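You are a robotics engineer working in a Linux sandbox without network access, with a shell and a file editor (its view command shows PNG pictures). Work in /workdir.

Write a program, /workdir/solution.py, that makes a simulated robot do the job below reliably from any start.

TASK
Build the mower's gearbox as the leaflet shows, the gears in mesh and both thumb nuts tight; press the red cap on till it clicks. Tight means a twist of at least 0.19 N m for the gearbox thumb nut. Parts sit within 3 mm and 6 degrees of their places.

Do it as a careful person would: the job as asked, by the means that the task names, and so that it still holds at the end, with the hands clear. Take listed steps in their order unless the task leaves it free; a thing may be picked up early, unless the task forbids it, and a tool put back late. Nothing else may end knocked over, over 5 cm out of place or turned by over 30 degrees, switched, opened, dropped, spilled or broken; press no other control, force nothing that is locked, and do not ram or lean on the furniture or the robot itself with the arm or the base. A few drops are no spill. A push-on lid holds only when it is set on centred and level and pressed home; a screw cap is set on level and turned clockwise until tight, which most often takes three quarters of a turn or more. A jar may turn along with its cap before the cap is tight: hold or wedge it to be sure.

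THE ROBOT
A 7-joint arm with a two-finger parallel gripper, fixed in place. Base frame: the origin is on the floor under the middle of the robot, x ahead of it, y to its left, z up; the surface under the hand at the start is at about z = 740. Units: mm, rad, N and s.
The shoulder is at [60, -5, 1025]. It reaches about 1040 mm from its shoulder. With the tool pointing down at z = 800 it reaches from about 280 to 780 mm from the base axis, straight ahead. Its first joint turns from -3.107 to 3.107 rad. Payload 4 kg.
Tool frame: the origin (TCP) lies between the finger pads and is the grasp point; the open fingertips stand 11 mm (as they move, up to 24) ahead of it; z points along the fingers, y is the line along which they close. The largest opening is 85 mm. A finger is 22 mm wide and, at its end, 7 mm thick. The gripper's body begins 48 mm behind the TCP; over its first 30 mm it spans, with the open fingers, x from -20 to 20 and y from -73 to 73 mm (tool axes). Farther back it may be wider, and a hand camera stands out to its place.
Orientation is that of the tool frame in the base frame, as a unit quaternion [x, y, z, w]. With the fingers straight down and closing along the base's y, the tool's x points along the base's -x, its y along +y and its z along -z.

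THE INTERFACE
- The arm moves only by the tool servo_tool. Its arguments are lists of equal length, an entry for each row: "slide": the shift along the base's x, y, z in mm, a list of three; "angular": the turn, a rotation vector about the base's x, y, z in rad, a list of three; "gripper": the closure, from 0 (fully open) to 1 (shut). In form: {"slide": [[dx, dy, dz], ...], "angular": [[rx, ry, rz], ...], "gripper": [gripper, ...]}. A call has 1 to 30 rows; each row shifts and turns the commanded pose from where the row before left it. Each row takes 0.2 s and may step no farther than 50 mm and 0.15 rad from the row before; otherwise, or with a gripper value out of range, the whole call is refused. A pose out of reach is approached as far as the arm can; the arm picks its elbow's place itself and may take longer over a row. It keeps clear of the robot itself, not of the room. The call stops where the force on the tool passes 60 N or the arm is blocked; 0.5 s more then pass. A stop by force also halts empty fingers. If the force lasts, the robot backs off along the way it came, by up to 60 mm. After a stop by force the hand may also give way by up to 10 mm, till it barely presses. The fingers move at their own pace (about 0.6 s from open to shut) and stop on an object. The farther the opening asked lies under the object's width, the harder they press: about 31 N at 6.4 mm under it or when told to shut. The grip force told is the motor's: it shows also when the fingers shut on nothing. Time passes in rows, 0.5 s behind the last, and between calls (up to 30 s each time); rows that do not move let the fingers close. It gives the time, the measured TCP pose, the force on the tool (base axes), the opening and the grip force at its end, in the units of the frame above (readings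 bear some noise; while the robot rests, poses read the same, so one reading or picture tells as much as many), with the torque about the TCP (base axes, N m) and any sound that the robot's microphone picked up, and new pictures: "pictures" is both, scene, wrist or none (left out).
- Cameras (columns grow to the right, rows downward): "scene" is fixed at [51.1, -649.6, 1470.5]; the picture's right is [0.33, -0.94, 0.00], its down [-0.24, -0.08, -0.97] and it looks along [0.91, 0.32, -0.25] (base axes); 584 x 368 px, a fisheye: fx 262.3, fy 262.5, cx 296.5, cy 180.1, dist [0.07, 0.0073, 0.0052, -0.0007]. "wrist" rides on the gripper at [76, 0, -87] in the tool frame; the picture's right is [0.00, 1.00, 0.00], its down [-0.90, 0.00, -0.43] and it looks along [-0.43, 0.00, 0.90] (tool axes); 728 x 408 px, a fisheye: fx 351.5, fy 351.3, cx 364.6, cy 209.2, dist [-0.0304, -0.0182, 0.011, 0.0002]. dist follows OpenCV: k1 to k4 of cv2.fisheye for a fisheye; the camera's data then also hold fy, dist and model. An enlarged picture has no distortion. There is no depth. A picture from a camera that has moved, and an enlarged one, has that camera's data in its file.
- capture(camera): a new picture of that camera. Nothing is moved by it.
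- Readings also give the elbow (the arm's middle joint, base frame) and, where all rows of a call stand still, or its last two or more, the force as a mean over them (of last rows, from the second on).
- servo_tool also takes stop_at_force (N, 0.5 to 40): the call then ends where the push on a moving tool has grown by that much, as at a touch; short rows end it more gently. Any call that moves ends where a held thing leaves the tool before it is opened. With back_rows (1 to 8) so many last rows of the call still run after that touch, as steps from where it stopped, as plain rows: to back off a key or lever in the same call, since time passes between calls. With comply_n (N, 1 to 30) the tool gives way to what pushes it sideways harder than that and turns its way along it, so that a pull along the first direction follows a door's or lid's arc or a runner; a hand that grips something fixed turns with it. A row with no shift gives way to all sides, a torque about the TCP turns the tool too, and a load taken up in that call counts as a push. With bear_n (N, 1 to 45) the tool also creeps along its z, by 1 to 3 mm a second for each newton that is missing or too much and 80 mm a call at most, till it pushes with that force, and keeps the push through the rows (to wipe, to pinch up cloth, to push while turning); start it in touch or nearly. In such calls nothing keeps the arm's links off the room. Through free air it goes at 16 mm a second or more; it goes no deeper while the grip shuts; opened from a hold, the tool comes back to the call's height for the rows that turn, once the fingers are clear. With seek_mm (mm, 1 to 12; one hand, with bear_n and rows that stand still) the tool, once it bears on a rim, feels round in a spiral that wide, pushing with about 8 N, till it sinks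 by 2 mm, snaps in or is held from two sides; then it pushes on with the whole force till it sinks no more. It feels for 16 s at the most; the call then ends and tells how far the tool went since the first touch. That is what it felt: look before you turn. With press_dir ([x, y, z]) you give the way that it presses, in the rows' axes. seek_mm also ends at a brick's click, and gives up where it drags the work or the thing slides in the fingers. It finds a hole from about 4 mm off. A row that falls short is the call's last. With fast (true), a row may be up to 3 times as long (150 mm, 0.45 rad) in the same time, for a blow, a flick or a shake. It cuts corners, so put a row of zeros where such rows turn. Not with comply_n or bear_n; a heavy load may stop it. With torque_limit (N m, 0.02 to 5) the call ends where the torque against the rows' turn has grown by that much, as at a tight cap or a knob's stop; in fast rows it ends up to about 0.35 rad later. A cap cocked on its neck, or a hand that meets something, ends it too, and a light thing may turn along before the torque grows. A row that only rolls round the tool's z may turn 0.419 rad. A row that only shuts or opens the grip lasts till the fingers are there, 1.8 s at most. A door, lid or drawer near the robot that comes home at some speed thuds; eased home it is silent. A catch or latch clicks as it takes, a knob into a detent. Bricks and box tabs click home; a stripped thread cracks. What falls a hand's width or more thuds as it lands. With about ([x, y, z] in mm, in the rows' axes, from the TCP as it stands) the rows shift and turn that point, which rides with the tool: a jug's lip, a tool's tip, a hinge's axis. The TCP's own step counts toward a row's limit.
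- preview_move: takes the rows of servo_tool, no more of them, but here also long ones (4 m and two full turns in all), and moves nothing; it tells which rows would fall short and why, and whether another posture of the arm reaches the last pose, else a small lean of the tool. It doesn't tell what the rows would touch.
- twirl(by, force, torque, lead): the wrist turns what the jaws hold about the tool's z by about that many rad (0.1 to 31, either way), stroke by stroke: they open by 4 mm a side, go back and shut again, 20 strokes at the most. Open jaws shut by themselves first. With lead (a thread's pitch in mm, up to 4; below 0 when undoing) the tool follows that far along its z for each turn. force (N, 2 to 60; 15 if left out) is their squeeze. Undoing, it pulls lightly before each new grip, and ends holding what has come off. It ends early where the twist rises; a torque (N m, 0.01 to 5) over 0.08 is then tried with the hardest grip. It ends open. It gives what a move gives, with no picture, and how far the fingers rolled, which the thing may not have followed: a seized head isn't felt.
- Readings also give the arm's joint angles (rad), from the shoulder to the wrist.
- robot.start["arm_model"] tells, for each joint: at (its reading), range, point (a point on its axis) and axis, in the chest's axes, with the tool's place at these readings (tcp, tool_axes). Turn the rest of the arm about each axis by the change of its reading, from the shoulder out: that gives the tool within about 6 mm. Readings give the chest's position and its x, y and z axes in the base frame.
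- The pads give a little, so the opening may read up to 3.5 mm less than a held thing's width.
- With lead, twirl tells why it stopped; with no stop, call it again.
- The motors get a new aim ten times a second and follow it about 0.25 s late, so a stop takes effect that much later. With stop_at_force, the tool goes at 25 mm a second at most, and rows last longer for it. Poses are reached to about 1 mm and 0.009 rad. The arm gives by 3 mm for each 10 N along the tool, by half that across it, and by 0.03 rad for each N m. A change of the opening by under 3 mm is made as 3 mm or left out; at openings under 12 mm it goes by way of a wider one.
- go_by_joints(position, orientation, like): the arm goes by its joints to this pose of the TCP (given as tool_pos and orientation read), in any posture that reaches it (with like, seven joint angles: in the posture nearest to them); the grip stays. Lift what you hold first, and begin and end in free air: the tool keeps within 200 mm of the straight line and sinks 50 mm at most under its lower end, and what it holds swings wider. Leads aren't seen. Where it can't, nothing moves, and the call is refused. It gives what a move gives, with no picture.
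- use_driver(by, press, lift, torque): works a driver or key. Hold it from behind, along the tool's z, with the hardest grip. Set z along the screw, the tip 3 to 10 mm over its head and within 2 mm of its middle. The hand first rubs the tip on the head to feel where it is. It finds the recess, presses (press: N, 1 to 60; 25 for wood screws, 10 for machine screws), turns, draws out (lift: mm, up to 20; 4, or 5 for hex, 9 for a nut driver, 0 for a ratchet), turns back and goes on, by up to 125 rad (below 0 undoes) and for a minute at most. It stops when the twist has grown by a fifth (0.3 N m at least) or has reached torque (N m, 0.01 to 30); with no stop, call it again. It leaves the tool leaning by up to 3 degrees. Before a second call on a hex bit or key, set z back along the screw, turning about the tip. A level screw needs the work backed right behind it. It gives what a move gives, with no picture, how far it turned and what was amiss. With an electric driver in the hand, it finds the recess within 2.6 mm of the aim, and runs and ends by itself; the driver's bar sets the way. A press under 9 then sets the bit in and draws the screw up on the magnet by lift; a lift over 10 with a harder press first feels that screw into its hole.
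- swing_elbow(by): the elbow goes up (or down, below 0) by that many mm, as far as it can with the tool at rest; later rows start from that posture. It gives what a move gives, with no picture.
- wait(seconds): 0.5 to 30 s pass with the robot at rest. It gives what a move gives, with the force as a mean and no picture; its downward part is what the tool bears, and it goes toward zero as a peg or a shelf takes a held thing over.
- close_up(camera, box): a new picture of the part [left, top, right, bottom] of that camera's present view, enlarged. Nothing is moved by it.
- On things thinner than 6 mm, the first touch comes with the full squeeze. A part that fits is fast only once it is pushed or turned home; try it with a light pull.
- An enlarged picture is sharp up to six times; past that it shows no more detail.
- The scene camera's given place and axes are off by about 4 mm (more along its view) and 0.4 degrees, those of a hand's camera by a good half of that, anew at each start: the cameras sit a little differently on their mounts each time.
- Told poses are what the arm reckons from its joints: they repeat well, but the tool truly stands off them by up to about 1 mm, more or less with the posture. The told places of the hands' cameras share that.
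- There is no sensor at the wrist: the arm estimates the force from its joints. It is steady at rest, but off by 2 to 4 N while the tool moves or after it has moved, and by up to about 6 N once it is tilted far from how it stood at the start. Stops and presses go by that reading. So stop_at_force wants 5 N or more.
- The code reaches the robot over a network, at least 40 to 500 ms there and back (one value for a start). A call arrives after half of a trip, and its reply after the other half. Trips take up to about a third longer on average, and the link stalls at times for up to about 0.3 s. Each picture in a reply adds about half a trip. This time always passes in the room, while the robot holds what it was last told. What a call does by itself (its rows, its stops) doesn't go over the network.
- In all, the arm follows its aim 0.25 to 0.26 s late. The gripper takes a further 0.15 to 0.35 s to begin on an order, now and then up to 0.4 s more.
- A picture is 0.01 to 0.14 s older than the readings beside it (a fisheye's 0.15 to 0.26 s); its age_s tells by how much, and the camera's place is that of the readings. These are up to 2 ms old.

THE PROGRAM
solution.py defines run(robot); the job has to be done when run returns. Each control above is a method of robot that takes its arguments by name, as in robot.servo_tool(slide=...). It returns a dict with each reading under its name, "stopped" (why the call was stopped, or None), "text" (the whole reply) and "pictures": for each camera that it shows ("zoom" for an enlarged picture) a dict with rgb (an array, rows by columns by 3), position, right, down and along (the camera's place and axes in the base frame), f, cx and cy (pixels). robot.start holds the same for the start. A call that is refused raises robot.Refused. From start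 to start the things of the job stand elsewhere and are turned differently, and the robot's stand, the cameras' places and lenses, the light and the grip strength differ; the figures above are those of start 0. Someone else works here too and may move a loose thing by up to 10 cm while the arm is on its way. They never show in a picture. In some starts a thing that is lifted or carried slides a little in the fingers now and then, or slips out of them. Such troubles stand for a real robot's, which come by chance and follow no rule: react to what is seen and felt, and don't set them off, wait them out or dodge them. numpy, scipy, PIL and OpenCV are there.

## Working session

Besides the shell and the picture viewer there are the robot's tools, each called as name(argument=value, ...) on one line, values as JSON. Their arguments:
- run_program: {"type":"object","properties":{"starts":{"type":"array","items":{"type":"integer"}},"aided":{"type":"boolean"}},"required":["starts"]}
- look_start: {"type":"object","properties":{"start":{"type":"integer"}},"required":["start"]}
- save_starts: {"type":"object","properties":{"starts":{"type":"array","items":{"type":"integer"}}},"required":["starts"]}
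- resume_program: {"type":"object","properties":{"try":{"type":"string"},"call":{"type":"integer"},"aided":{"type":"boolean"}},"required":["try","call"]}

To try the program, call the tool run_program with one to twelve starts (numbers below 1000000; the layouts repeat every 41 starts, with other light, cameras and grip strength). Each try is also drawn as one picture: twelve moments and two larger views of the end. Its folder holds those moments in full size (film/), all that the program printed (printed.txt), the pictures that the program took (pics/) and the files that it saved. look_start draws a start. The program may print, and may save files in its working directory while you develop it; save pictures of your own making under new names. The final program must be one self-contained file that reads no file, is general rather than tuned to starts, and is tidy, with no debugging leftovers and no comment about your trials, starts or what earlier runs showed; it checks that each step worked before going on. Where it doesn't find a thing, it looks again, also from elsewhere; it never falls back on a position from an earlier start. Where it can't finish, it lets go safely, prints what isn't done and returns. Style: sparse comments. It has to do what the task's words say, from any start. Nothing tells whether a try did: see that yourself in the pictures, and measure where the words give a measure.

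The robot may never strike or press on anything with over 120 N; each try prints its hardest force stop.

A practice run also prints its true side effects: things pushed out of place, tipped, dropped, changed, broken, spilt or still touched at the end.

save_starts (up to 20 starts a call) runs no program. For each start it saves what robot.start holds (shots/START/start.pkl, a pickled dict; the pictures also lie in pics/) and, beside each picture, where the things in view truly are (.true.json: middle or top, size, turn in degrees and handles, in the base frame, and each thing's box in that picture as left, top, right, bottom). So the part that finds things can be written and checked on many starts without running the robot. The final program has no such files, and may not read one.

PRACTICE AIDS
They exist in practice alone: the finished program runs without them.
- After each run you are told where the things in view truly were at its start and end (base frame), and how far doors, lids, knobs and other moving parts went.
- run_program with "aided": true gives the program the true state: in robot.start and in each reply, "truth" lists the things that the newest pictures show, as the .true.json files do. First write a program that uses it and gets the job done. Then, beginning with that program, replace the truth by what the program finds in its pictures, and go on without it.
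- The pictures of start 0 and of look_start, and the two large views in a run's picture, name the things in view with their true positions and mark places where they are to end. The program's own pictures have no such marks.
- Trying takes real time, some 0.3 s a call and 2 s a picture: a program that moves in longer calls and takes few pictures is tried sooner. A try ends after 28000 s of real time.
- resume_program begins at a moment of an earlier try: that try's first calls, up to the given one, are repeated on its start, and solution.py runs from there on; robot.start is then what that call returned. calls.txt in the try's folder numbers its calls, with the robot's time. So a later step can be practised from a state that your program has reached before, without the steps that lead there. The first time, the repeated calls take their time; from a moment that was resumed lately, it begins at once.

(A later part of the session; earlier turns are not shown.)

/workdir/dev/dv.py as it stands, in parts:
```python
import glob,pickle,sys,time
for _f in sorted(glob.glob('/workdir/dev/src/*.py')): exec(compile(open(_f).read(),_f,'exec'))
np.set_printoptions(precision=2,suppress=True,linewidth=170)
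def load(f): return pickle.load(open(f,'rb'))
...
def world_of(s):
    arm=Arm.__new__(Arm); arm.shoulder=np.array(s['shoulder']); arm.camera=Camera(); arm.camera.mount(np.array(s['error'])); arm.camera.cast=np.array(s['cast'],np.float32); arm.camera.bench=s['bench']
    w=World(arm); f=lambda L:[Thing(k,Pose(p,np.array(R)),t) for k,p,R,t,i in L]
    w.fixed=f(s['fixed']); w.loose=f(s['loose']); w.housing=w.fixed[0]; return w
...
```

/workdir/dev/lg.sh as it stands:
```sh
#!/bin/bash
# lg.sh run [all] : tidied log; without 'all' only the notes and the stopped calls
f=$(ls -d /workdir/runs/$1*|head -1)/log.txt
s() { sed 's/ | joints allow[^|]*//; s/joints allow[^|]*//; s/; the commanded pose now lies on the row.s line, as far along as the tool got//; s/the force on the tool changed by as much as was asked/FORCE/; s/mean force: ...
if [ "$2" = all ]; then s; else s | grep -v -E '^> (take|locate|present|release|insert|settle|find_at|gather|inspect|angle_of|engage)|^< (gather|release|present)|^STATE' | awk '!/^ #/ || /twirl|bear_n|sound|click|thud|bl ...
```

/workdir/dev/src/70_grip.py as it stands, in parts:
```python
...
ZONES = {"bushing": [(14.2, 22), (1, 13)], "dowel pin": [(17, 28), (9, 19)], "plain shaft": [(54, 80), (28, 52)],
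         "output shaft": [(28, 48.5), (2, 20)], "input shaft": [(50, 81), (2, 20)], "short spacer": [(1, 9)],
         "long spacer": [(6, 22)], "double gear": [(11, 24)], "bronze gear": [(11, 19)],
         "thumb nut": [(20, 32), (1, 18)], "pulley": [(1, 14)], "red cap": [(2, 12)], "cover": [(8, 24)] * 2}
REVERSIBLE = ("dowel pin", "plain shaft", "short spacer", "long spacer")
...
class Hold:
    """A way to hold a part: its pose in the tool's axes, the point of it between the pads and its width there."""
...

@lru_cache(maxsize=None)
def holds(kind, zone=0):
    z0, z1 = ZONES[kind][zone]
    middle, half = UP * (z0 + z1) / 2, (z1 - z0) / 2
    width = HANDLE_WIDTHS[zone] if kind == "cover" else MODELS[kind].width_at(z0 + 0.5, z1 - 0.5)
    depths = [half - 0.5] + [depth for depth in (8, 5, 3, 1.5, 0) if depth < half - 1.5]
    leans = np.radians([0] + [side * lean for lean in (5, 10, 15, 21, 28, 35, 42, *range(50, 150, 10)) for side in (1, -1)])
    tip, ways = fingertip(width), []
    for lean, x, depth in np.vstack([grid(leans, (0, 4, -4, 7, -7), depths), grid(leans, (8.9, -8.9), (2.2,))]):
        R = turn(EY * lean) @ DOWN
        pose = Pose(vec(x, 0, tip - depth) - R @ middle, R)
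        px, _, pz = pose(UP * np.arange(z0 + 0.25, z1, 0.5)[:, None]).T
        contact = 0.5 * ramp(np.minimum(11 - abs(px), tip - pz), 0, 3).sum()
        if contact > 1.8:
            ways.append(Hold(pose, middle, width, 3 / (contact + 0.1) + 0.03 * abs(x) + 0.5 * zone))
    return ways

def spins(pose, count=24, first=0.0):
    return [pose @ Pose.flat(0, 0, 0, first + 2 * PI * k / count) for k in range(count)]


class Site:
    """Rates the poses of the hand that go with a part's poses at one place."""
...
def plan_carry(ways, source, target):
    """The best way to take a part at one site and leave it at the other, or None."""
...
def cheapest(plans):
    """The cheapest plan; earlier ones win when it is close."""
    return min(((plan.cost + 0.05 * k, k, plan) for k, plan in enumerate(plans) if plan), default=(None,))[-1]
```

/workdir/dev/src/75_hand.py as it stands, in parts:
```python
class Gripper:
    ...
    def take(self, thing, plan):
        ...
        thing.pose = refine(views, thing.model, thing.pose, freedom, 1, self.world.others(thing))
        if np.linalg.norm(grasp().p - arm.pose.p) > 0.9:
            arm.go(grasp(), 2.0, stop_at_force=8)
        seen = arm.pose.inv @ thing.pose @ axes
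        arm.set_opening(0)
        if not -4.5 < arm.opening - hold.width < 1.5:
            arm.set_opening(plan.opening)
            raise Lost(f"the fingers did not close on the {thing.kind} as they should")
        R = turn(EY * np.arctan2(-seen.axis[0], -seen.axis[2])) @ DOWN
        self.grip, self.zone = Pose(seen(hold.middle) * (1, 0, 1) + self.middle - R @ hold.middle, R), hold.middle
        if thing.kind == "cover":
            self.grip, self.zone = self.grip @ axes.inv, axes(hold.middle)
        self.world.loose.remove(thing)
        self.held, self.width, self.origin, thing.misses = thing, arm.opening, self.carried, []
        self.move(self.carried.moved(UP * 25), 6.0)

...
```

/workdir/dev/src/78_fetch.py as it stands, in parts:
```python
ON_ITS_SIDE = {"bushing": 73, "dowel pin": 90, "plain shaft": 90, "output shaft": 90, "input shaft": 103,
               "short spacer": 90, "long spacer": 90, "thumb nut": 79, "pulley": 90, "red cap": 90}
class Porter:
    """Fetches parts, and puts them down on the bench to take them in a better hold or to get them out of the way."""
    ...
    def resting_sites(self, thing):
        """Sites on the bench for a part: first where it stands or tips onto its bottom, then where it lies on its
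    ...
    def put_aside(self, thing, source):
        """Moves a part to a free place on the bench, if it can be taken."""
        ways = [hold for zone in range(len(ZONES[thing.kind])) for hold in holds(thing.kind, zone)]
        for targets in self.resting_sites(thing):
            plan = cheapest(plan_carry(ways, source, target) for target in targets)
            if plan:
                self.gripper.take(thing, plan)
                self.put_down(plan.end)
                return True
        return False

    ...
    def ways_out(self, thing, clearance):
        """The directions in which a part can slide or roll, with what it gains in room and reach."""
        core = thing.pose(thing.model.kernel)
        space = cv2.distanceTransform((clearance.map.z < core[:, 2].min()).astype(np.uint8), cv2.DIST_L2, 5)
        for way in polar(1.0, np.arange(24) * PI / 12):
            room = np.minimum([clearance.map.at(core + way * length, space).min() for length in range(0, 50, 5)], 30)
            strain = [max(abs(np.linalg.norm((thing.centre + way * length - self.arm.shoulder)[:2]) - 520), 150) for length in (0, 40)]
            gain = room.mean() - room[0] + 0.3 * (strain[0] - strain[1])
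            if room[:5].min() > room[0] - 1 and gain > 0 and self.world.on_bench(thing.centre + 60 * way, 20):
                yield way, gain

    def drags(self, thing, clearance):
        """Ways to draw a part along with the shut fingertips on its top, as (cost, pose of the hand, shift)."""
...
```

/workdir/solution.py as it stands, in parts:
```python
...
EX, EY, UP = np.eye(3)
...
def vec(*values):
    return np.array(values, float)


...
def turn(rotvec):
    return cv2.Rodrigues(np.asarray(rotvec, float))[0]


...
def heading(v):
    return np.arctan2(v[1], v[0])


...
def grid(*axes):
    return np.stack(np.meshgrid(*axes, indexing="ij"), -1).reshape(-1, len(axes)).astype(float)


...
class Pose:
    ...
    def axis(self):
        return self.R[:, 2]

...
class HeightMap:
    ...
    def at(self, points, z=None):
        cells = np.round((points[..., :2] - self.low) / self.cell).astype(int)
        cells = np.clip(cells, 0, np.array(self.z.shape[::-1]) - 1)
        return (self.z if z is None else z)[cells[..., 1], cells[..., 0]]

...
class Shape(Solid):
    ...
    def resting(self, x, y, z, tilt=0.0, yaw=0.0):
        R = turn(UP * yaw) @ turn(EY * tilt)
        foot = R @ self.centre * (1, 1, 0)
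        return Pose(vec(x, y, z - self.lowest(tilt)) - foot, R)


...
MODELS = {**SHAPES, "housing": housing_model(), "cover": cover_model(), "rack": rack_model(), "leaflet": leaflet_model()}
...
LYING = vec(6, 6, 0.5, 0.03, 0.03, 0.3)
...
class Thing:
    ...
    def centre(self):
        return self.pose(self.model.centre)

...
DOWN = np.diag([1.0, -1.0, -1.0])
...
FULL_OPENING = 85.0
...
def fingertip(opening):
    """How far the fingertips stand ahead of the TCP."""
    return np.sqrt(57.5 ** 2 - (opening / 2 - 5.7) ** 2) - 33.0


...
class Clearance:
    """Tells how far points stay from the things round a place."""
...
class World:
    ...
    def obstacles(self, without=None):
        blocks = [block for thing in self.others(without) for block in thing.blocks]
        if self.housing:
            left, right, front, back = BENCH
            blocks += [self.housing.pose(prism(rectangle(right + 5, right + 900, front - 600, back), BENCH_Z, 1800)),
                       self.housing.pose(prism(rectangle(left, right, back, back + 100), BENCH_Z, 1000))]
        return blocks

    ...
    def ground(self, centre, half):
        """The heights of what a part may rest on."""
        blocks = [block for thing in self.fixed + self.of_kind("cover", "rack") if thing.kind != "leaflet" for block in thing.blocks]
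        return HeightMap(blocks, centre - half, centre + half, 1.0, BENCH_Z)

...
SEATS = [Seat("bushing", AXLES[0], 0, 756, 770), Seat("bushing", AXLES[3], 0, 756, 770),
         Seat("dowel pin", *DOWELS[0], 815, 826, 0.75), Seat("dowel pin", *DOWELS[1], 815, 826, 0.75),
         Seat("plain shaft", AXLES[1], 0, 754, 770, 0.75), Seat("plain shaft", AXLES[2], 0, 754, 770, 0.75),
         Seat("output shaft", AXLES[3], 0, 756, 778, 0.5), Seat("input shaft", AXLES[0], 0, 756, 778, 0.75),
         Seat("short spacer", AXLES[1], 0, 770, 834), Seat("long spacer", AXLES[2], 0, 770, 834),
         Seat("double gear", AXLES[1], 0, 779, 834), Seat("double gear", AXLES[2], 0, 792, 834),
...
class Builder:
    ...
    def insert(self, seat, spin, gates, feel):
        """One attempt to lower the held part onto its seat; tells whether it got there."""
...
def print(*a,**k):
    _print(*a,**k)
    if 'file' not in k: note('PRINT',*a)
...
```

```bash
cd /workdir; cp solution.py /tmp/sol8.py; cat > /tmp/e.py <<'E'
import sys; sys.path.insert(0,'/workdir/dev'); from ed import *
S='/workdir/dev/src/'
sub(S+'70_grip.py','''def spins(pose''','''@lru_cache(maxsize=None)
def end_holds(kind):
    """Holds by the two end faces, for a part that lies along a wall."""
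    model, ways = MODELS[kind], []
    if model.height > FULL_OPENING - 5:
        return ways
    face = min(8, *(model.rz[model.rz[:, 1] == z, 0].max() for z in (0, model.height)))
    for side, x, depth in grid((1, -1), (0, 5, -5, 8.5, -8.5, 11, -11), (0.85, 0.3)):
        R = np.array([side * EY, side * UP, EX])
        pose = Pose(vec(x, 0, fingertip(model.height) - depth * face) - R @ model.centre, R)
        ways.append(Hold(pose, model.centre, model.height, 1.6 + 0.06 * abs(x) - 0.6 * depth))
    return ways


def spins(pose''')
sub(S+'78_fetch.py','''for hold in holds(thing.kind, zone)]
''','''for hold in holds(thing.kind, zone)] + end_holds(thing.kind)
''')
sub(S+'75_hand.py','''        R = turn(EY * np.arctan2(-seen.axis[0], -seen.axis[2])) @ DOWN
''','''        R = turn(EY * np.arctan2(np.cross(hold.pose.axis, seen.axis)[1], hold.pose.axis @ seen.axis)) @ hold.pose.R
''')
sub(S+'78_fetch.py','''        space = cv2.distanceTransform((clearance.map.z < core[:, 2].min()).astype(np.uint8), cv2.DIST_L2, 5)
''','''        space = sum(np.minimum(cv2.distanceTransform(np.uint8(clearance.map.z < core[:, 2].min() + above), cv2.DIST_L2, 5), enough)
                    for above, enough in ((0, 30), (45, 60)))
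''')
sub(S+'78_fetch.py','''room = np.minimum([clearance.map.at(core + way * length, space).min() for length in range(0, 50, 5)], 30)''','''room = vec(*(clearance.map.at(core + way * length, space).min() for length in range(0, 50, 5)))''')
E
python /tmp/e.py; cat > dev/t8.py <<'E'
from dv import *
# parts lying against the plate's edge / the rack: is there a way to take them?
s=load('/workdir/runs/020_start1/state_16.pkl'); w=world_of(s); w.loose=[t for t in w.loose if t.kind=='rack']
P=Porter(w,None); H=w.housing.pose; full=list(w.fixed); rng=np.random.default_rng(int(sys.argv[1]))
def source(thing):
    ends = [thing.pose] + [thing.pose @ Pose(UP * thing.model.centre[2] * 2, DOWN)] * (thing.kind in REVERSIBLE)
    return Site(w,thing,[pose for end in ends for pose in spins(end, 24, heading(end.R[2]) * (thing.freedom is LYING))],taking=True)
rack=list(w.loose)
for kind,tilt in list(ON_ITS_SIDE.items())+[('short spacer',0),('red cap',0),('red cap',180),('bushing',180),('double gear',180),('bronze gear',180),('pulley',180)]:
    k=[i for i,x in enumerate(SEATS) if x.kind==kind][-1]; w.fixed=full[:2+min(k,16)]; out=[]; t0=time.time(); m=MODELS[kind]
    for side,dyaw,z in ((-1,0,740),(1,0,740),(-1,.5,740),(-1,0,748)):
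        u=rng.uniform(60,170); v=side*140; w.loose=list(rack); ground=w.ground(H((u,0,0)),300)
        if z==748 and m.radius>15: continue
        while 1:
            pose=m.resting(*H((u,v,0))[:2],z,np.radians(tilt),H.yaw+dyaw)
            Q=pose(np.vstack(m.blocks))
            if (Q[:,2]<ground.at(Q)-.6).any(): break
            v-=side*.5; last=pose
        th=Thing(kind,last); w.loose.append(th); src=source(th)
        allw=[h for z in range(len(ZONES[kind])) for h in holds(kind,z)]+end_holds(kind)
        for tgs in P.resting_sites(th):
            pl=cheapest(plan_carry(allw,src,tg) for tg in tgs)
            if pl: break
        if pl: out.append('%s%.1f'%('E' if abs(pl.hold.pose.axis[1])>.9 else 'S',pl.cost))
        else:
            cl=Clearance(w.obstacles(th),th.centre); D=sorted(P.drags(th,cl),key=lambda d:d[0]); out.append('drag%s'%(H.R.T@D[0][2])[:2].round() if D else 'NONE')
    print(kind,tilt,out,'%.0fs'%(time.time()-t0),flush=True)
E
python dev/t8.py 0
```

```text
bushing 73 ['drag[ 25. -25.]', 'drag[25. 25.]', 'drag[ -9. -34.]', 'drag[ 25. -25.]'] 10s
dowel pin 90 ['E2.3', 'drag[-25.  25.]', 'drag[-18. -30.]', 'NONE'] 15s
plain shaft 90 ['E2.4', 'E2.7', 'S1.8', 'drag[ 30. -18.]'] 22s
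output shaft 90 ['E2.0', 'E1.6', 'S1.7', 'drag[ 30. -18.]'] 13s
input shaft 103 ['drag[ 25. -25.]', 'drag[-25.  25.]', 'S1.7'] 9s
short spacer 90 ['E2.6', 'E1.9', 'E2.2', 'drag[ 28. -16.]'] 8s
long spacer 90 ['E2.0', 'E1.9', 'E2.0', 'E2.4'] 12s
thumb nut 79 ['drag[ 25. -25.]', 'drag[-25.  25.]', 'drag[-18. -30.]', 'drag[ 25. -25.]'] 12s
pulley 90 ['E2.5', 'E2.3', 'E2.3'] 4s
red cap 90 ['drag[ 25. -25.]', 'E2.2', 'E2.3', 'drag[ 28. -16.]'] 6s
short spacer 0 ['S1.2', 'S1.1', 'S1.3', 'drag[ -0. -30.]'] 10s
red cap 0 ['S1.3', 'S1.1', 'S1.3', 'S1.9'] 15s
red cap 180 ['drag[ 15. -26.]', 'drag[ 0. 30.]', 'drag[  8. -29.]', 'drag[ 15. -26.]'] 6s
bushing 180 ['S2.6', 'S2.6', 'S2.7', 'drag[  8. -29.]'] 7s
double gear 180 ['drag[  8. -29.]', 'drag[-21.  21.]', 'drag[  8. -29.]'] 3s
bronze gear 180 ['drag[  8. -29.]', 'drag[-15.  26.]', 'drag[  8. -29.]'] 3s
pulley 180 ['S1.7', 'S1.7', 'S1.8'] 5s
```

resume_program(try="022_start8", call=531, aided=true)

```text
start 8: the program ran to its end; ended at 1675 s after 150 calls; force stops 0; side effects: none; picture: runs/028_start8/film.png
truly, at the start (base frame, mm): bronze bushing middle [610.0, 73.0, 751.0], turned 43.0 degrees; plain shaft middle [512.0, -352.0, 788.0], turned -87.0 degrees; bronze bushing middle [666.0, 381.0, 751.0], turned 71.0 degrees; plain shaft middle [514.0, -395.0, 788.0], turned -87.0 degrees; dowel pin middle [345.0, -384.0, 754.0], turned 0.0 degrees; short spacer middle [687.0, 229.0, 744.0], turned -165.0 degrees; double gear middle [411.0, 265.0, 752.0], turned -86.0 degrees; long spacer middle [283.0, 141.0, 751.0], turned -167.0 degrees; long spacer middle [316.0, 435.0, 751.0], turned -96.0 degrees; double gear middle [287.0, 291.0, 752.0], turned 75.0 degrees; short spacer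 middle [634.0, 162.0, 744.0], turned 138.0 degrees; input shaft middle [596.0, -403.0, 794.0], turned -144.0 degrees; output shaft middle [382.0, -459.0, 780.0], turned -47.0 degrees; bronze gear middle [335.0, -287.0, 749.0], turned 98.0 degrees; gearbox cover middle [341.0, -53.0, 752.0], turned 87.0 degrees; belt pulley middle [507.0, -274.0, 749.0], turned -85.0 degrees
truly, at the end (base frame, mm): plain shaft middle [520.0, -90.0, 794.0], turned -177.0 degrees; dowel pin middle [581.0, -165.0, 829.0], turned -90.0 degrees; input shaft middle [520.0, 31.0, 810.0], turned 125.0 degrees; gearbox cover middle [520.0, -70.0, 838.0], turned -90.0 degrees; belt pulley middle [507.0, -274.0, 749.0], turned -85.0 degrees; gearbox thumb nut middle [520.0, 77.0, 847.0], turned 58.0 degrees; gearbox thumb nut middle [520.0, -217.0, 847.0], turned 74.0 degrees; red shaft cap middle [301.0, -391.0, 747.0], turned -22.0 degrees; drilled block middle [494.0, -440.0, 752.0], turned -87.0 degrees; gearbox leaflet middle [799.0, -65.0, 873.0], turned -83.0 degrees
```

```bash
cd /workdir; dev/lg.sh 028_start8 | cut -c1-190 | head -40
```

```text
===== 15 cover t 983.1
> fetch cover <P [ 0. 0. 826.]> 0.50
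< inspect [v110] <cover [ 82.7 -179.9 752. ] tilt 0 trust 0.75> true [ 83.4 -180.1 752. ] tilt 0 z [740.0, 764.0] yaw 177 4s
< locate None <cover [ 83.8 -179.4 752. ] tilt 0 trust 0.75> true [ 83.4 -180.1 752. ] tilt 0 z [740.0, 764.0] yaw 177 0s
< locate None <cover [ 83.9 -179.4 752. ] tilt 0 trust 0.75> true [ 83.4 -180.1 752. ] tilt 0 z [740.0, 764.0] yaw 177 0s
< take None <cover [ 84. -179.5 751.7] tilt 0 trust 0.75> true [ 83.4 -180.1 752. ] tilt 0 z [740.0, 764.0] yaw 177 8s
< fetch 0.00 13s
 sight [-0.1 0.3 0.2] [-0. -0.1 -0.1] score 0.56 <cover [100.2 -0.4 891.1] tilt 0 trust 0.75> true [100.6 -1.2 892. ] tilt 0 z [879.0, 904.0] yaw -0
 @ lower to 846.0: height 846.7 off [ 0.7 -0.1] rot [-0.2 0.1 0.1]
 @ lower to 818.0: height 825.6 off [-0.3 -0.2] rot [-0.3 -0.2 0. ]
< insert True 14s
< find_at <cover [100.1 0.1 838.1] tilt 0 trust 0.61> 2s
< settle True 2s
===== 16 thumb nut t 1033.5
> fetch thumb nut <P [-47. 0. 831.]> 0
> examine <thumb nut [-395.9 5.4 751.7] tilt 80 trust 0.71> thumb nut
< examine None <thumb nut [-396.2 5.4 751.3] tilt 80 trust 0.71> no truth 11s
> examine <thumb nut [-131.1 46. 751.2] tilt 79 trust 0.55> thumb nut
< examine None <thumb nut [-131.1 46.5 751.2] tilt 80 trust 0.67> no truth 11s
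< inspect [v119] <thumb nut [-131.1 46.4 751.2] tilt 80 trust 0.71> no truth 4s
> put_aside <thumb nut [-131.1 46.4 751.2] tilt 80 trust 0.71> Site
< locate None <thumb nut [-130.7 46. 751.2] tilt 80 trust 0.71> no truth 0s
< locate None <thumb nut [-132. 46.4 751.2] tilt 79 trust 0.71> no truth 0s
< take None <thumb nut [-131.8 46.1 751.2] tilt 79 trust 0.71> no truth 9s
 sight [-1.4 -0.1 1.3] [-0. 5.3 -0. ] score 0.64 <thumb nut [-241.2 39.8 784.3] tilt 6 trust 0.71> no truth
< put_aside True <thumb nut [-240. 40. 756.] tilt 0 trust 0.71> no truth 20s
< inspect [v123] <thumb nut [-237.1 41.9 756. ] tilt 0 trust 0.52> no truth 5s
< locate None <thumb nut [-237.3 41.8 756. ] tilt 0 trust 0.52> no truth 0s
< locate None <thumb nut [-237.4 41.8 756. ] tilt 0 trust 0.52> no truth 0s
< take None <thumb nut [-237.3 41.7 756. ] tilt 0 trust 0.52> no truth 9s
< fetch 0.00 60s
 sight [-0.7 -0. 0.3] [-0. -0.1 0. ] score 0.53 <thumb nut [-47.7 -0.3 870.7] tilt 0 trust 0.52> no truth
 @ lower to 831.0: height 837.9 off [-0.1 0.2] rot [0.4 0. 0.1]
< insert True 9s
> screw
 #619 t1212 twirl {'by': 12, 'force': 20, 'torque': 0.3, 'lead': 1.25} -> [-46.2 0.1 881.7] F [1.2, 2.2, 0.1] w 38.4 0.0 | fingers rolled: 12.008 | strokes: 6
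 #620 t1270 twirl {'by': 12, 'force': 20, 'torque': 0.3, 'lead': 1.25} -> [-46.1 -0. 879.9] F [-0.4, 1.7, 0.5] w 38.4 0.1 | fingers rolled: 12.008 | strokes: 6
 #621 t1319 twirl {'by': 12, 'force': 20, 'torque': 0.3, 'lead': 1.25} -> [-46.1 -1. 878.9] F [-0.6, 1.8, -0.1] w 38.4 0.0 | fingers rolled: 12.008 | strokes: 5
 #622 t1344 twirl {'by': 12, 'force': 20, 'torque': 0.3, 'lead': 1.25} -> [-45.8 -0. 879.6] F [-0.4, 1.8, 1.0] w 38.4 0.0 | fingers rolled: 2.094 | strokes: 3 | stopped: the twist at the wri
 #623 t1356 twirl {'by': 12, 'force': 20, 'torque': 0.3, 'lead': 1.25} -> [-45.7 -0. 879.5] F [-0.8, 2.2, 0.4] w 38.4 0.1 | fingers rolled: 0.0 | strokes: 2 | stopped: the twist at the wrist
```

```bash
cd /workdir && ls && ls dev dev/src && wc -l dev/src/*.py && cat dev/mk.sh dev/mkres.sh dev/lg.sh dev/sm.sh dev/ev.sh && ls runs | tail -20
```

```text
__pycache__
dev
pics
runs
shots
solution.py
start0
dev:
a.png
b.png
ba.py
c.png
c1.py
c2.py
cal24.pkl
cal24b.pkl
devlib.py
dims.py
dims2.py
dv.py
e1.py
e2.py
e3.py
e4.py
ed.py
ev.sh
h2.py
h3.py
h4.py
h5.py
hand1.py
leaf.png
lg.sh
m_scene_0.png
m_scene_12.png
m_scene_18.png
m_scene_6.png
m_wrist_0.png
m_wrist_12.png
m_wrist_18.png
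m_wrist_6.png
mk.sh
mkres.sh
mont.py
n1.py
n2.py
n3.py
n4.py
p1.py
p2.py
p3.py
p4.py
p5.py
p6.py
p7.py
rect.py
s1.py
s2.py
s3.py
s4.py
s5.py
scatter.png
sm.sh
src
src_v1
src_v2
t1.py
t2.py
t3.py
t4.py
t5.py
t6.py
t7.py
t8.py
tri.py
tstat.py
xlib.py

dev/src:
10_geom.py
20_shape.py
22_fixtures.py
25_hand.py
30_view.py
50_arm.py
55_motion.py
60_world.py
70_grip.py
75_hand.py
78_fetch.py
80_build.py
   169 dev/src/10_geom.py
   195 dev/src/20_shape.py
   128 dev/src/22_fixtures.py
    72 dev/src/25_hand.py
   301 dev/src/30_view.py
   158 dev/src/50_arm.py
   116 dev/src/55_motion.py
   439 dev/src/60_world.py
   122 dev/src/70_grip.py
   135 dev/src/75_hand.py
   206 dev/src/78_fetch.py
   287 dev/src/80_build.py
  2328 total
#!/bin/bash
# usage: mk.sh [extra files...]  -> solution.py
cd /workdir
first=1
: > solution.py
for f in dev/src/*.py "$@"; do
  [ $first = 1 ] || echo >> solution.py
  first=0
  cat $f >> solution.py
done
python -m py_compile solution.py && wc -l solution.py
#!/bin/bash
# mkres.sh statefile script
cd /workdir
python -c "
import pickle,sys
s=pickle.load(open('$1','rb')); s=s.get('state',s); import base64,zlib; print('STATE=pickle.loads(zlib.decompress(base64.b64decode(%r)))'%base64.b64encode(zlib.compress(pickle.dumps(s)))); print('resume at call',s['nc'],file=sys.stderr)" > /tmp/res.py
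dev/mk.sh dev/devlib.py /tmp/res.py $2
#!/bin/bash
# lg.sh run [all] : tidied log; without 'all' only the notes and the stopped calls
f=$(ls -d /workdir/runs/$1*|head -1)/log.txt
s() { sed 's/ | joints allow[^|]*//; s/joints allow[^|]*//; s/; the commanded pose now lies on the row.s line, as far along as the tool got//; s/the force on the tool changed by as much as was asked/FORCE/; s/mean force: \[[^]]*\]//; s/ T \[[^]]*\]//; s/  */ /g' $f; }
if [ "$2" = all ]; then s; else s | grep -v -E '^> (take|locate|present|release|insert|settle|find_at|gather|inspect|angle_of|engage)|^< (gather|release|present)|^STATE' | awk '!/^ #/ || /twirl|bear_n|sound|click|thud|blocked|passed|left the/'; fi
#!/bin/bash
# sm.sh run : only the unusual events
for d in /workdir/runs/$1*; do r=$(basename $d); echo "#### $r"; /workdir/dev/lg.sh $r | grep -v -E "^ (phase|@)|^< (take|locate|find_at|settle True|insert True|inspect|angle_of|engage <|fetch|screw|put_aside True|overview|examine None <thumb)|^> (fetch|examine|put_aside|screw|hunt|overview)|twirl|heard: snap|^! |^PRINT The gear|missing \{\}" | awk '/^ sight/{s=$0; gsub(/[][]/," ",s); split(s,a," "); if (a[2]^2+a[4]^2<4 && a[6]^2<9 && a[9]>0.25) next} {print}' | cut -c1-${2:-175} | awk '/=====/{h=$0;next}{if(h)print h; h=""; print}' | head -${3:-30}; done
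#!/bin/bash
/workdir/dev/lg.sh $1 all | grep -E "^(< dislodge|< shift_cover|> take|! take|< put_aside|PRINT|< examine|< make_room T|< settle|< hunt|=====)|bear_n|limit at" | cut -c1-${2:-170} | head -${3:-30}
021_start13
021_start14
021_start3
021_start5
021_start6
021_start7
021_start8
021_start9
022_start11
022_start3
022_start6
022_start7
022_start8
022_start9
023_start6
024_start6
025_start6
026_start6
027_start7
028_start8
```

```bash
cd /workdir && cat dev/src/80_build.py
```

```text
# ---------------------------------------------------------------- the build

class Seat:
    """Where a part belongs in the housing's axes, the height at which it first meets something, and how far
    the hand may lean while it fits the part."""

    def __init__(self, kind, u, v, z, mouth, lean=0.27):
        self.kind, self.place, self.z, self.mouth, self.lean = kind, vec(u, v, z), z, mouth, lean


SEATS = [Seat("bushing", AXLES[0], 0, 756, 770), Seat("bushing", AXLES[3], 0, 756, 770),
         Seat("dowel pin", *DOWELS[0], 815, 826, 0.75), Seat("dowel pin", *DOWELS[1], 815, 826, 0.75),
         Seat("plain shaft", AXLES[1], 0, 754, 770, 0.75), Seat("plain shaft", AXLES[2], 0, 754, 770, 0.75),
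         Seat("output shaft", AXLES[3], 0, 756, 778, 0.5), Seat("input shaft", AXLES[0], 0, 756, 778, 0.75),
         Seat("short spacer", AXLES[1], 0, 770, 834), Seat("long spacer", AXLES[2], 0, 770, 834),
         Seat("double gear", AXLES[1], 0, 779, 834), Seat("double gear", AXLES[2], 0, 792, 834),
         Seat("bronze gear", AXLES[3], 0, 804.5, 836),
         Seat("long spacer", AXLES[1], 0, 803, 834), Seat("short spacer", AXLES[2], 0, 816, 834),
         Seat("cover", 0, 0, 826, 864, 0.5),
         Seat("thumb nut", STUDS[0], 0, 831, STUD_Z, 0), Seat("thumb nut", STUDS[1], 0, 831, STUD_Z, 0),
         Seat("pulley", AXLES[0], 0, 836, 864), Seat("red cap", AXLES[0], 0, 855, 864)]
HEX_SHAFTS = {"bronze gear": ("output shaft", 822.5), "pulley": ("input shaft", 852.6)}
NUDGES = vec(0, 1, -1, 2, -2, 3) / 6
PITCH, TIGHT, TIGHT_ENOUGH = 1.25, 0.3, 0.24
TRIES = 7


class Builder:
    def __init__(self, world):
        self.world, self.arm, self.pilot = world, world.arm, world.pilot
        self.gripper = Gripper(world)
        self.porter = Porter(world, self.gripper)
        self.tried, self.tight = None, False

    def pose_of(self, seat):
        return self.world.housing.pose @ Pose(seat.place)

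    def angle_of(self, thing, lines, count):
        """The turn of a fitted part's teeth or flats, in the housing's axes."""
        others, views = self.world.others(thing), []
        for side in (0, 1.2, -1.2):
            top = thing.pose(UP * lines[0][:, 2].max())
            views.append(self.pilot.view_from(top, 160, 32, self.arm.azimuth(top) + side + SIDES, 0.3))
            pose = refine(views, thing.model, thing.pose, vec(1, 1, 0.5, 0.003, 0.003, 1e-4), 1.5, others)
            angle, contrast = phase(views, Thing(thing.kind, pose), lines, count, others)
            if contrast > 0.15:
                break
        return angle + thing.pose.yaw - self.world.housing.pose.yaw

    def gates(self, seat):
        """What the part must be turned to on its way down: (its flats or teeth, their count, their angle, the
        height at which they meet their mates)."""
        model, gates = MODELS[seat.kind], []
        if seat.kind in HEX_SHAFTS:
            kind, z = HEX_SHAFTS[seat.kind]
            shaft = next(thing for thing in self.world.fixed if thing.kind == kind)
            gates.append((model.hex_edges(), 6, self.angle_of(shaft, shaft.model.hex_edges(), 6), z))
        if "gear" in seat.kind:
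            mate = [thing for thing in self.world.fixed if thing.model.teeth][-1]
            pinion = wrap(self.angle_of(mate, mate.model.tooth_edges(-1), 12), PI / 6)
            gates.append((model.tooth_edges(0), 28, PI / 28 - pinion * 12 / 28, seat.z + 11.3))
        return gates

    def present(self, seat, spin):
        """Brings the held part over its seat; gives the seat's pose as the camera sees it from there, and that view."""
        gripper, housing, pose = self.gripper, self.world.housing, self.pose_of(seat)
        gripper.carry(raised(pose, max(seat.mouth + 15, RIM_Z + 6), spin))
        view = self.arm.look(gripper.carried(gripper.foot) - 25 * UP, 100)
        gripper.sight(view)
        others = self.world.others(housing) + [gripper.held]

        def place(x):
            return housing.pose.turned(UP * x[3], pose.p).moved(x[:3])

        x, support = fit([view], visible_edges(housing.model, others, 2), place, np.zeros(4), (1.5, 1.5, 0.5, 0.002),
                         (10, 6, 4, 2, 2))
        return pose.moved(x[:3] * (1, 1, 0) * (support > 0.25)), view

    def lower(self, pose, z, force=12):
        self.gripper.move(raised(pose, z), 2.0, stop_at_force=force)

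    def descend(self, pose, z, past, feel, force=12):
        """Lowers the part towards z; if it is caught before a height and may feel for its way in, lets it.
        Gives its pose if it got past that height."""
        gripper = self.gripper
        self.lower(pose, z, force)
        if gripper.height > past and feel:
            self.arm.bear_down(8, seek_mm=3)
            gripper.check_held()
            pose = pose.moved((gripper.carried(gripper.foot) - pose(gripper.foot)) * (1, 1, 0))
            if gripper.height > z + 8:
                self.lower(pose, z, force)
        if gripper.height > past:
            gripper.look_at_held()
        return pose if gripper.height <= past else None

    def engage(self, pose, period, z):
        """Takes the part past the height where its teeth or flats meet their mates, turning it a little when they catch."""
        gripper = self.gripper
        for nudge in NUDGES * period:
            aim = raised(pose, z + 2, nudge)
            if gripper.height < z + 1:
                gripper.move(raised(gripper.carried, z + 2), 2.0)
            gripper.move(aim, 2.0, stop_at_force=12)
            self.lower(aim, z - 7)
            if gripper.height < z - 3.5:
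                return aim
        return None

    def insert(self, seat, spin, gates, feel):
        """One attempt to lower the held part onto its seat; tells whether it got there."""
        gripper = self.gripper
        self.arm.clicked = False
        base, view = self.present(seat, spin)
        aims = [angle - phase([view], gripper.held, lines, count)[0] for lines, count, angle, _ in gates]
        if gates:
            spin += wrap(aims[0] - spin, 2 * PI / gates[0][1])
        pose = raised(base, seat.mouth + 4, spin)
        gripper.move(pose, 5.0, stop_at_force=10)
        if seat.kind == "thumb nut":
            return bool(self.descend(pose, seat.z, seat.mouth + 1, False, 6))
        if seat.kind == "red cap":
            pose = self.descend(pose, seat.z - 8, seat.z + 4, feel, 6)
            if pose:
                self.arm.bear_down(22)
            return bool(pose)
        if gates:
            pose = self.descend(pose, gates[0][3] + 2, seat.mouth - 4, feel)
        for aim, (_, count, _, z) in zip(aims, gates):
            pose = pose and self.engage(raised(pose, z, wrap(aim - pose.yaw + base.yaw, 2 * PI / count)), 2 * PI / count, z)
        if seat.kind == "cover":
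            pose = self.descend(pose, 846, seat.mouth - 6, feel)
        return bool(pose and self.descend(pose, seat.z - 8, seat.z + 1.5, feel))

    def place(self, seat):
        gripper = self.gripper
        gates = self.gates(seat)
        spin = self.porter.fetch(seat.kind, self.pose_of(seat), seat.lean)
        self.tried, self.tight = seat, False
        for attempt in range(3):
            if self.insert(seat, spin, gates, feel=attempt > 0):
                if seat.kind == "thumb nut":
                    gripper.held = None
                    self.screw()
                else:
                    gripper.release()
                gripper.back_off()
                return
            gripper.move(gripper.carried.moved(UP * (seat.mouth + 10 - gripper.height)), 3.0)
        raise Failed(f"the {seat.kind} did not go into its place")

    def find_at(self, seat, least, from_here=False):
        """The part, if it stands at or over its seat."""
        model, pose = MODELS[seat.kind], self.pose_of(seat)
        centre, radius = pose(model.centre), np.clip(0.5 * model.size + 15, 35, 170)
        shifts = grid(span(1, 0.5), span(1, 0.5), span(2, 1))
        freedom = vec(0.7, 0.7, 1.5, 0.005, 0.005, 0.002)
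        views = []
        for side in [None] * from_here + [0.0, 1.3, -1.3]:
            if side is None:
                views.append(self.arm.look(centre, radius))
            else:
                views.append(self.pilot.view_from(centre, max(3 * radius, 170), radius, self.arm.azimuth(centre) + side + SIDES, 0.45))
            found = [search(views, model, [raised(pose, z)], shifts, 1.0, self.world.fixed, freedom)
                     for z in np.arange(seat.z, seat.mouth + 3, 4)]
            trust, best = max(found, key=lambda f: f[0] * (1.0 if f[1].p[2] < seat.z + 2.5 else 0.85))
            if trust > SURE or trust > least and best.p[2] < seat.z + 2.5 and (from_here or len(views) > 1):
                break
        return Thing(seat.kind, best, trust) if trust > least else None

    def screw(self):
        """Turns the nut between the fingers until it has held the torque twice in a row."""
        lowest, firm = self.arm.pose.p[2] - 13, 0
        for _ in range(9):
            stopped = self.arm.call("twirl", by=12, force=20, torque=TIGHT, lead=PITCH) or ""
            slipping = re.search(r"at about ([\d.]+) N m", stopped)
            firm = firm + 1 if "torque asked" in stopped or slipping and float(slipping[1]) >= TIGHT_ENOUGH else 0
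            if firm == 2 or "nothing" in stopped or self.arm.pose.p[2] < lowest:
                break
        self.tight = firm == 2

    def hand_over(self, part, hold):
        """The hand's pose for a hold on a part that stands on its seat's axis."""
        _, pose, _ = Site(self.world, part, spins(part.pose)).best(hold)
        if pose is None:
            raise Failed(f"the hand has no room at the {part.kind}")
        return pose @ hold.pose.moved(self.gripper.middle).inv

    def tighten(self, seat, nut):
        """Goes on turning the nut until it sits on the cover and holds the torque."""
        arm, hold = self.arm, holds("thumb nut")[0]
        for attempt in range(4):
            if self.tight and nut.pose.p[2] < seat.z + 3.5:
                return
            if attempt > 1 and nut.pose.p[2] > seat.mouth - 4:
                self.world.loose.append(nut)
                raise Failed("the thumb nut did not take its thread")
            nut.pose = raised(self.pose_of(seat), nut.pose.p[2])
            tool = self.hand_over(nut, hold)
            self.pilot.travel(tool.moved(UP * 40), hold.width + 13)
            arm.go(tool, 4.0, stop_at_force=8)
            if not arm.is_at(tool, 3):
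                raise Failed("the fingers did not get down to the thumb nut")
            self.screw()
            self.gripper.back_off()
            nut = self.find_at(seat, FAINT)
            if not nut:
                self.world.lost_at.append(self.pose_of(seat).p)
                raise Lost("the thumb nut fell off its stud")
        raise Failed("the thumb nut did not get tight")

    def press_cap(self, seat, cap):
        """Presses on the cap with the shut fingertips."""
        tool = self.hand_over(cap, holds("red cap")[0])
        tool = Pose(self.pose_of(seat).p * (1, 1, 0) + UP * (cap.pose.p[2] + cap.model.height + fingertip(0)), facing(tool.yaw))
        self.pilot.travel(tool.moved(UP * 30), 0)
        self.arm.go(tool.moved(UP * -8), 2.0, stop_at_force=6)
        for force in (20, 32, 44):
            if not self.arm.clicked:
                self.arm.bear_down(force)
        self.gripper.back_off()

    def settle(self, seat, least, from_here=False):
        """Checks that the part is in its place and finishes fitting it."""
        part = self.find_at(seat, least, from_here)
        if part and seat.kind == "red cap" and not self.arm.clicked:
            self.press_cap(seat, part)
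            part = self.find_at(seat, least)
        if not part:
            return False
        if seat.kind == "thumb nut":
            self.tighten(seat, part)
        elif part.pose.p[2] > seat.z + 2.5:
            self.world.loose.append(part)
            return False
        part.pose = self.pose_of(seat)
        self.world.fixed.append(part)
        return True

    def recover(self):
        self.gripper.back_off()
        if self.gripper.held:
            self.porter.put_back()

    def install(self, seat):
        for attempt in range(TRIES):
            try:
                if attempt:
                    self.recover()
                    if self.tried is seat and self.settle(seat, LIKELY):
                        return
                self.place(seat)
                if self.settle(seat, FAINT, from_here=True):
                    return
                self.world.lost_at.append(self.pose_of(seat).p)
            except Failed as trouble:
                print(f"Trouble: {trouble}.")
        raise Failed(f"the {seat.kind} could not be fitted")

    def withdraw(self):
        """Leaves the hand empty, open and clear of the work."""
        try:
            self.recover()
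        except Failed:
            if self.gripper.held:
                self.arm.shift(UP * (BENCH_Z - self.gripper.height), 2.0, stop_at_force=6)
                self.gripper.release()
        self.gripper.back_off()
        self.arm.set_opening(FULL_OPENING)
        self.gripper.back_off()


def run(robot):
    world = World(Arm(robot))
    builder = Builder(world)
    to_do = list(SEATS)
    try:
        world.take_stock()
        while to_do:
            builder.install(to_do[0])
            to_do.pop(0)
        print("The gearbox is built.")
    except (Failed, robot.Refused) as trouble:
        print(f"Stopped: {trouble}. Not fitted: {', '.join(seat.kind for seat in to_do)}.")
    finally:
        builder.withdraw()
```

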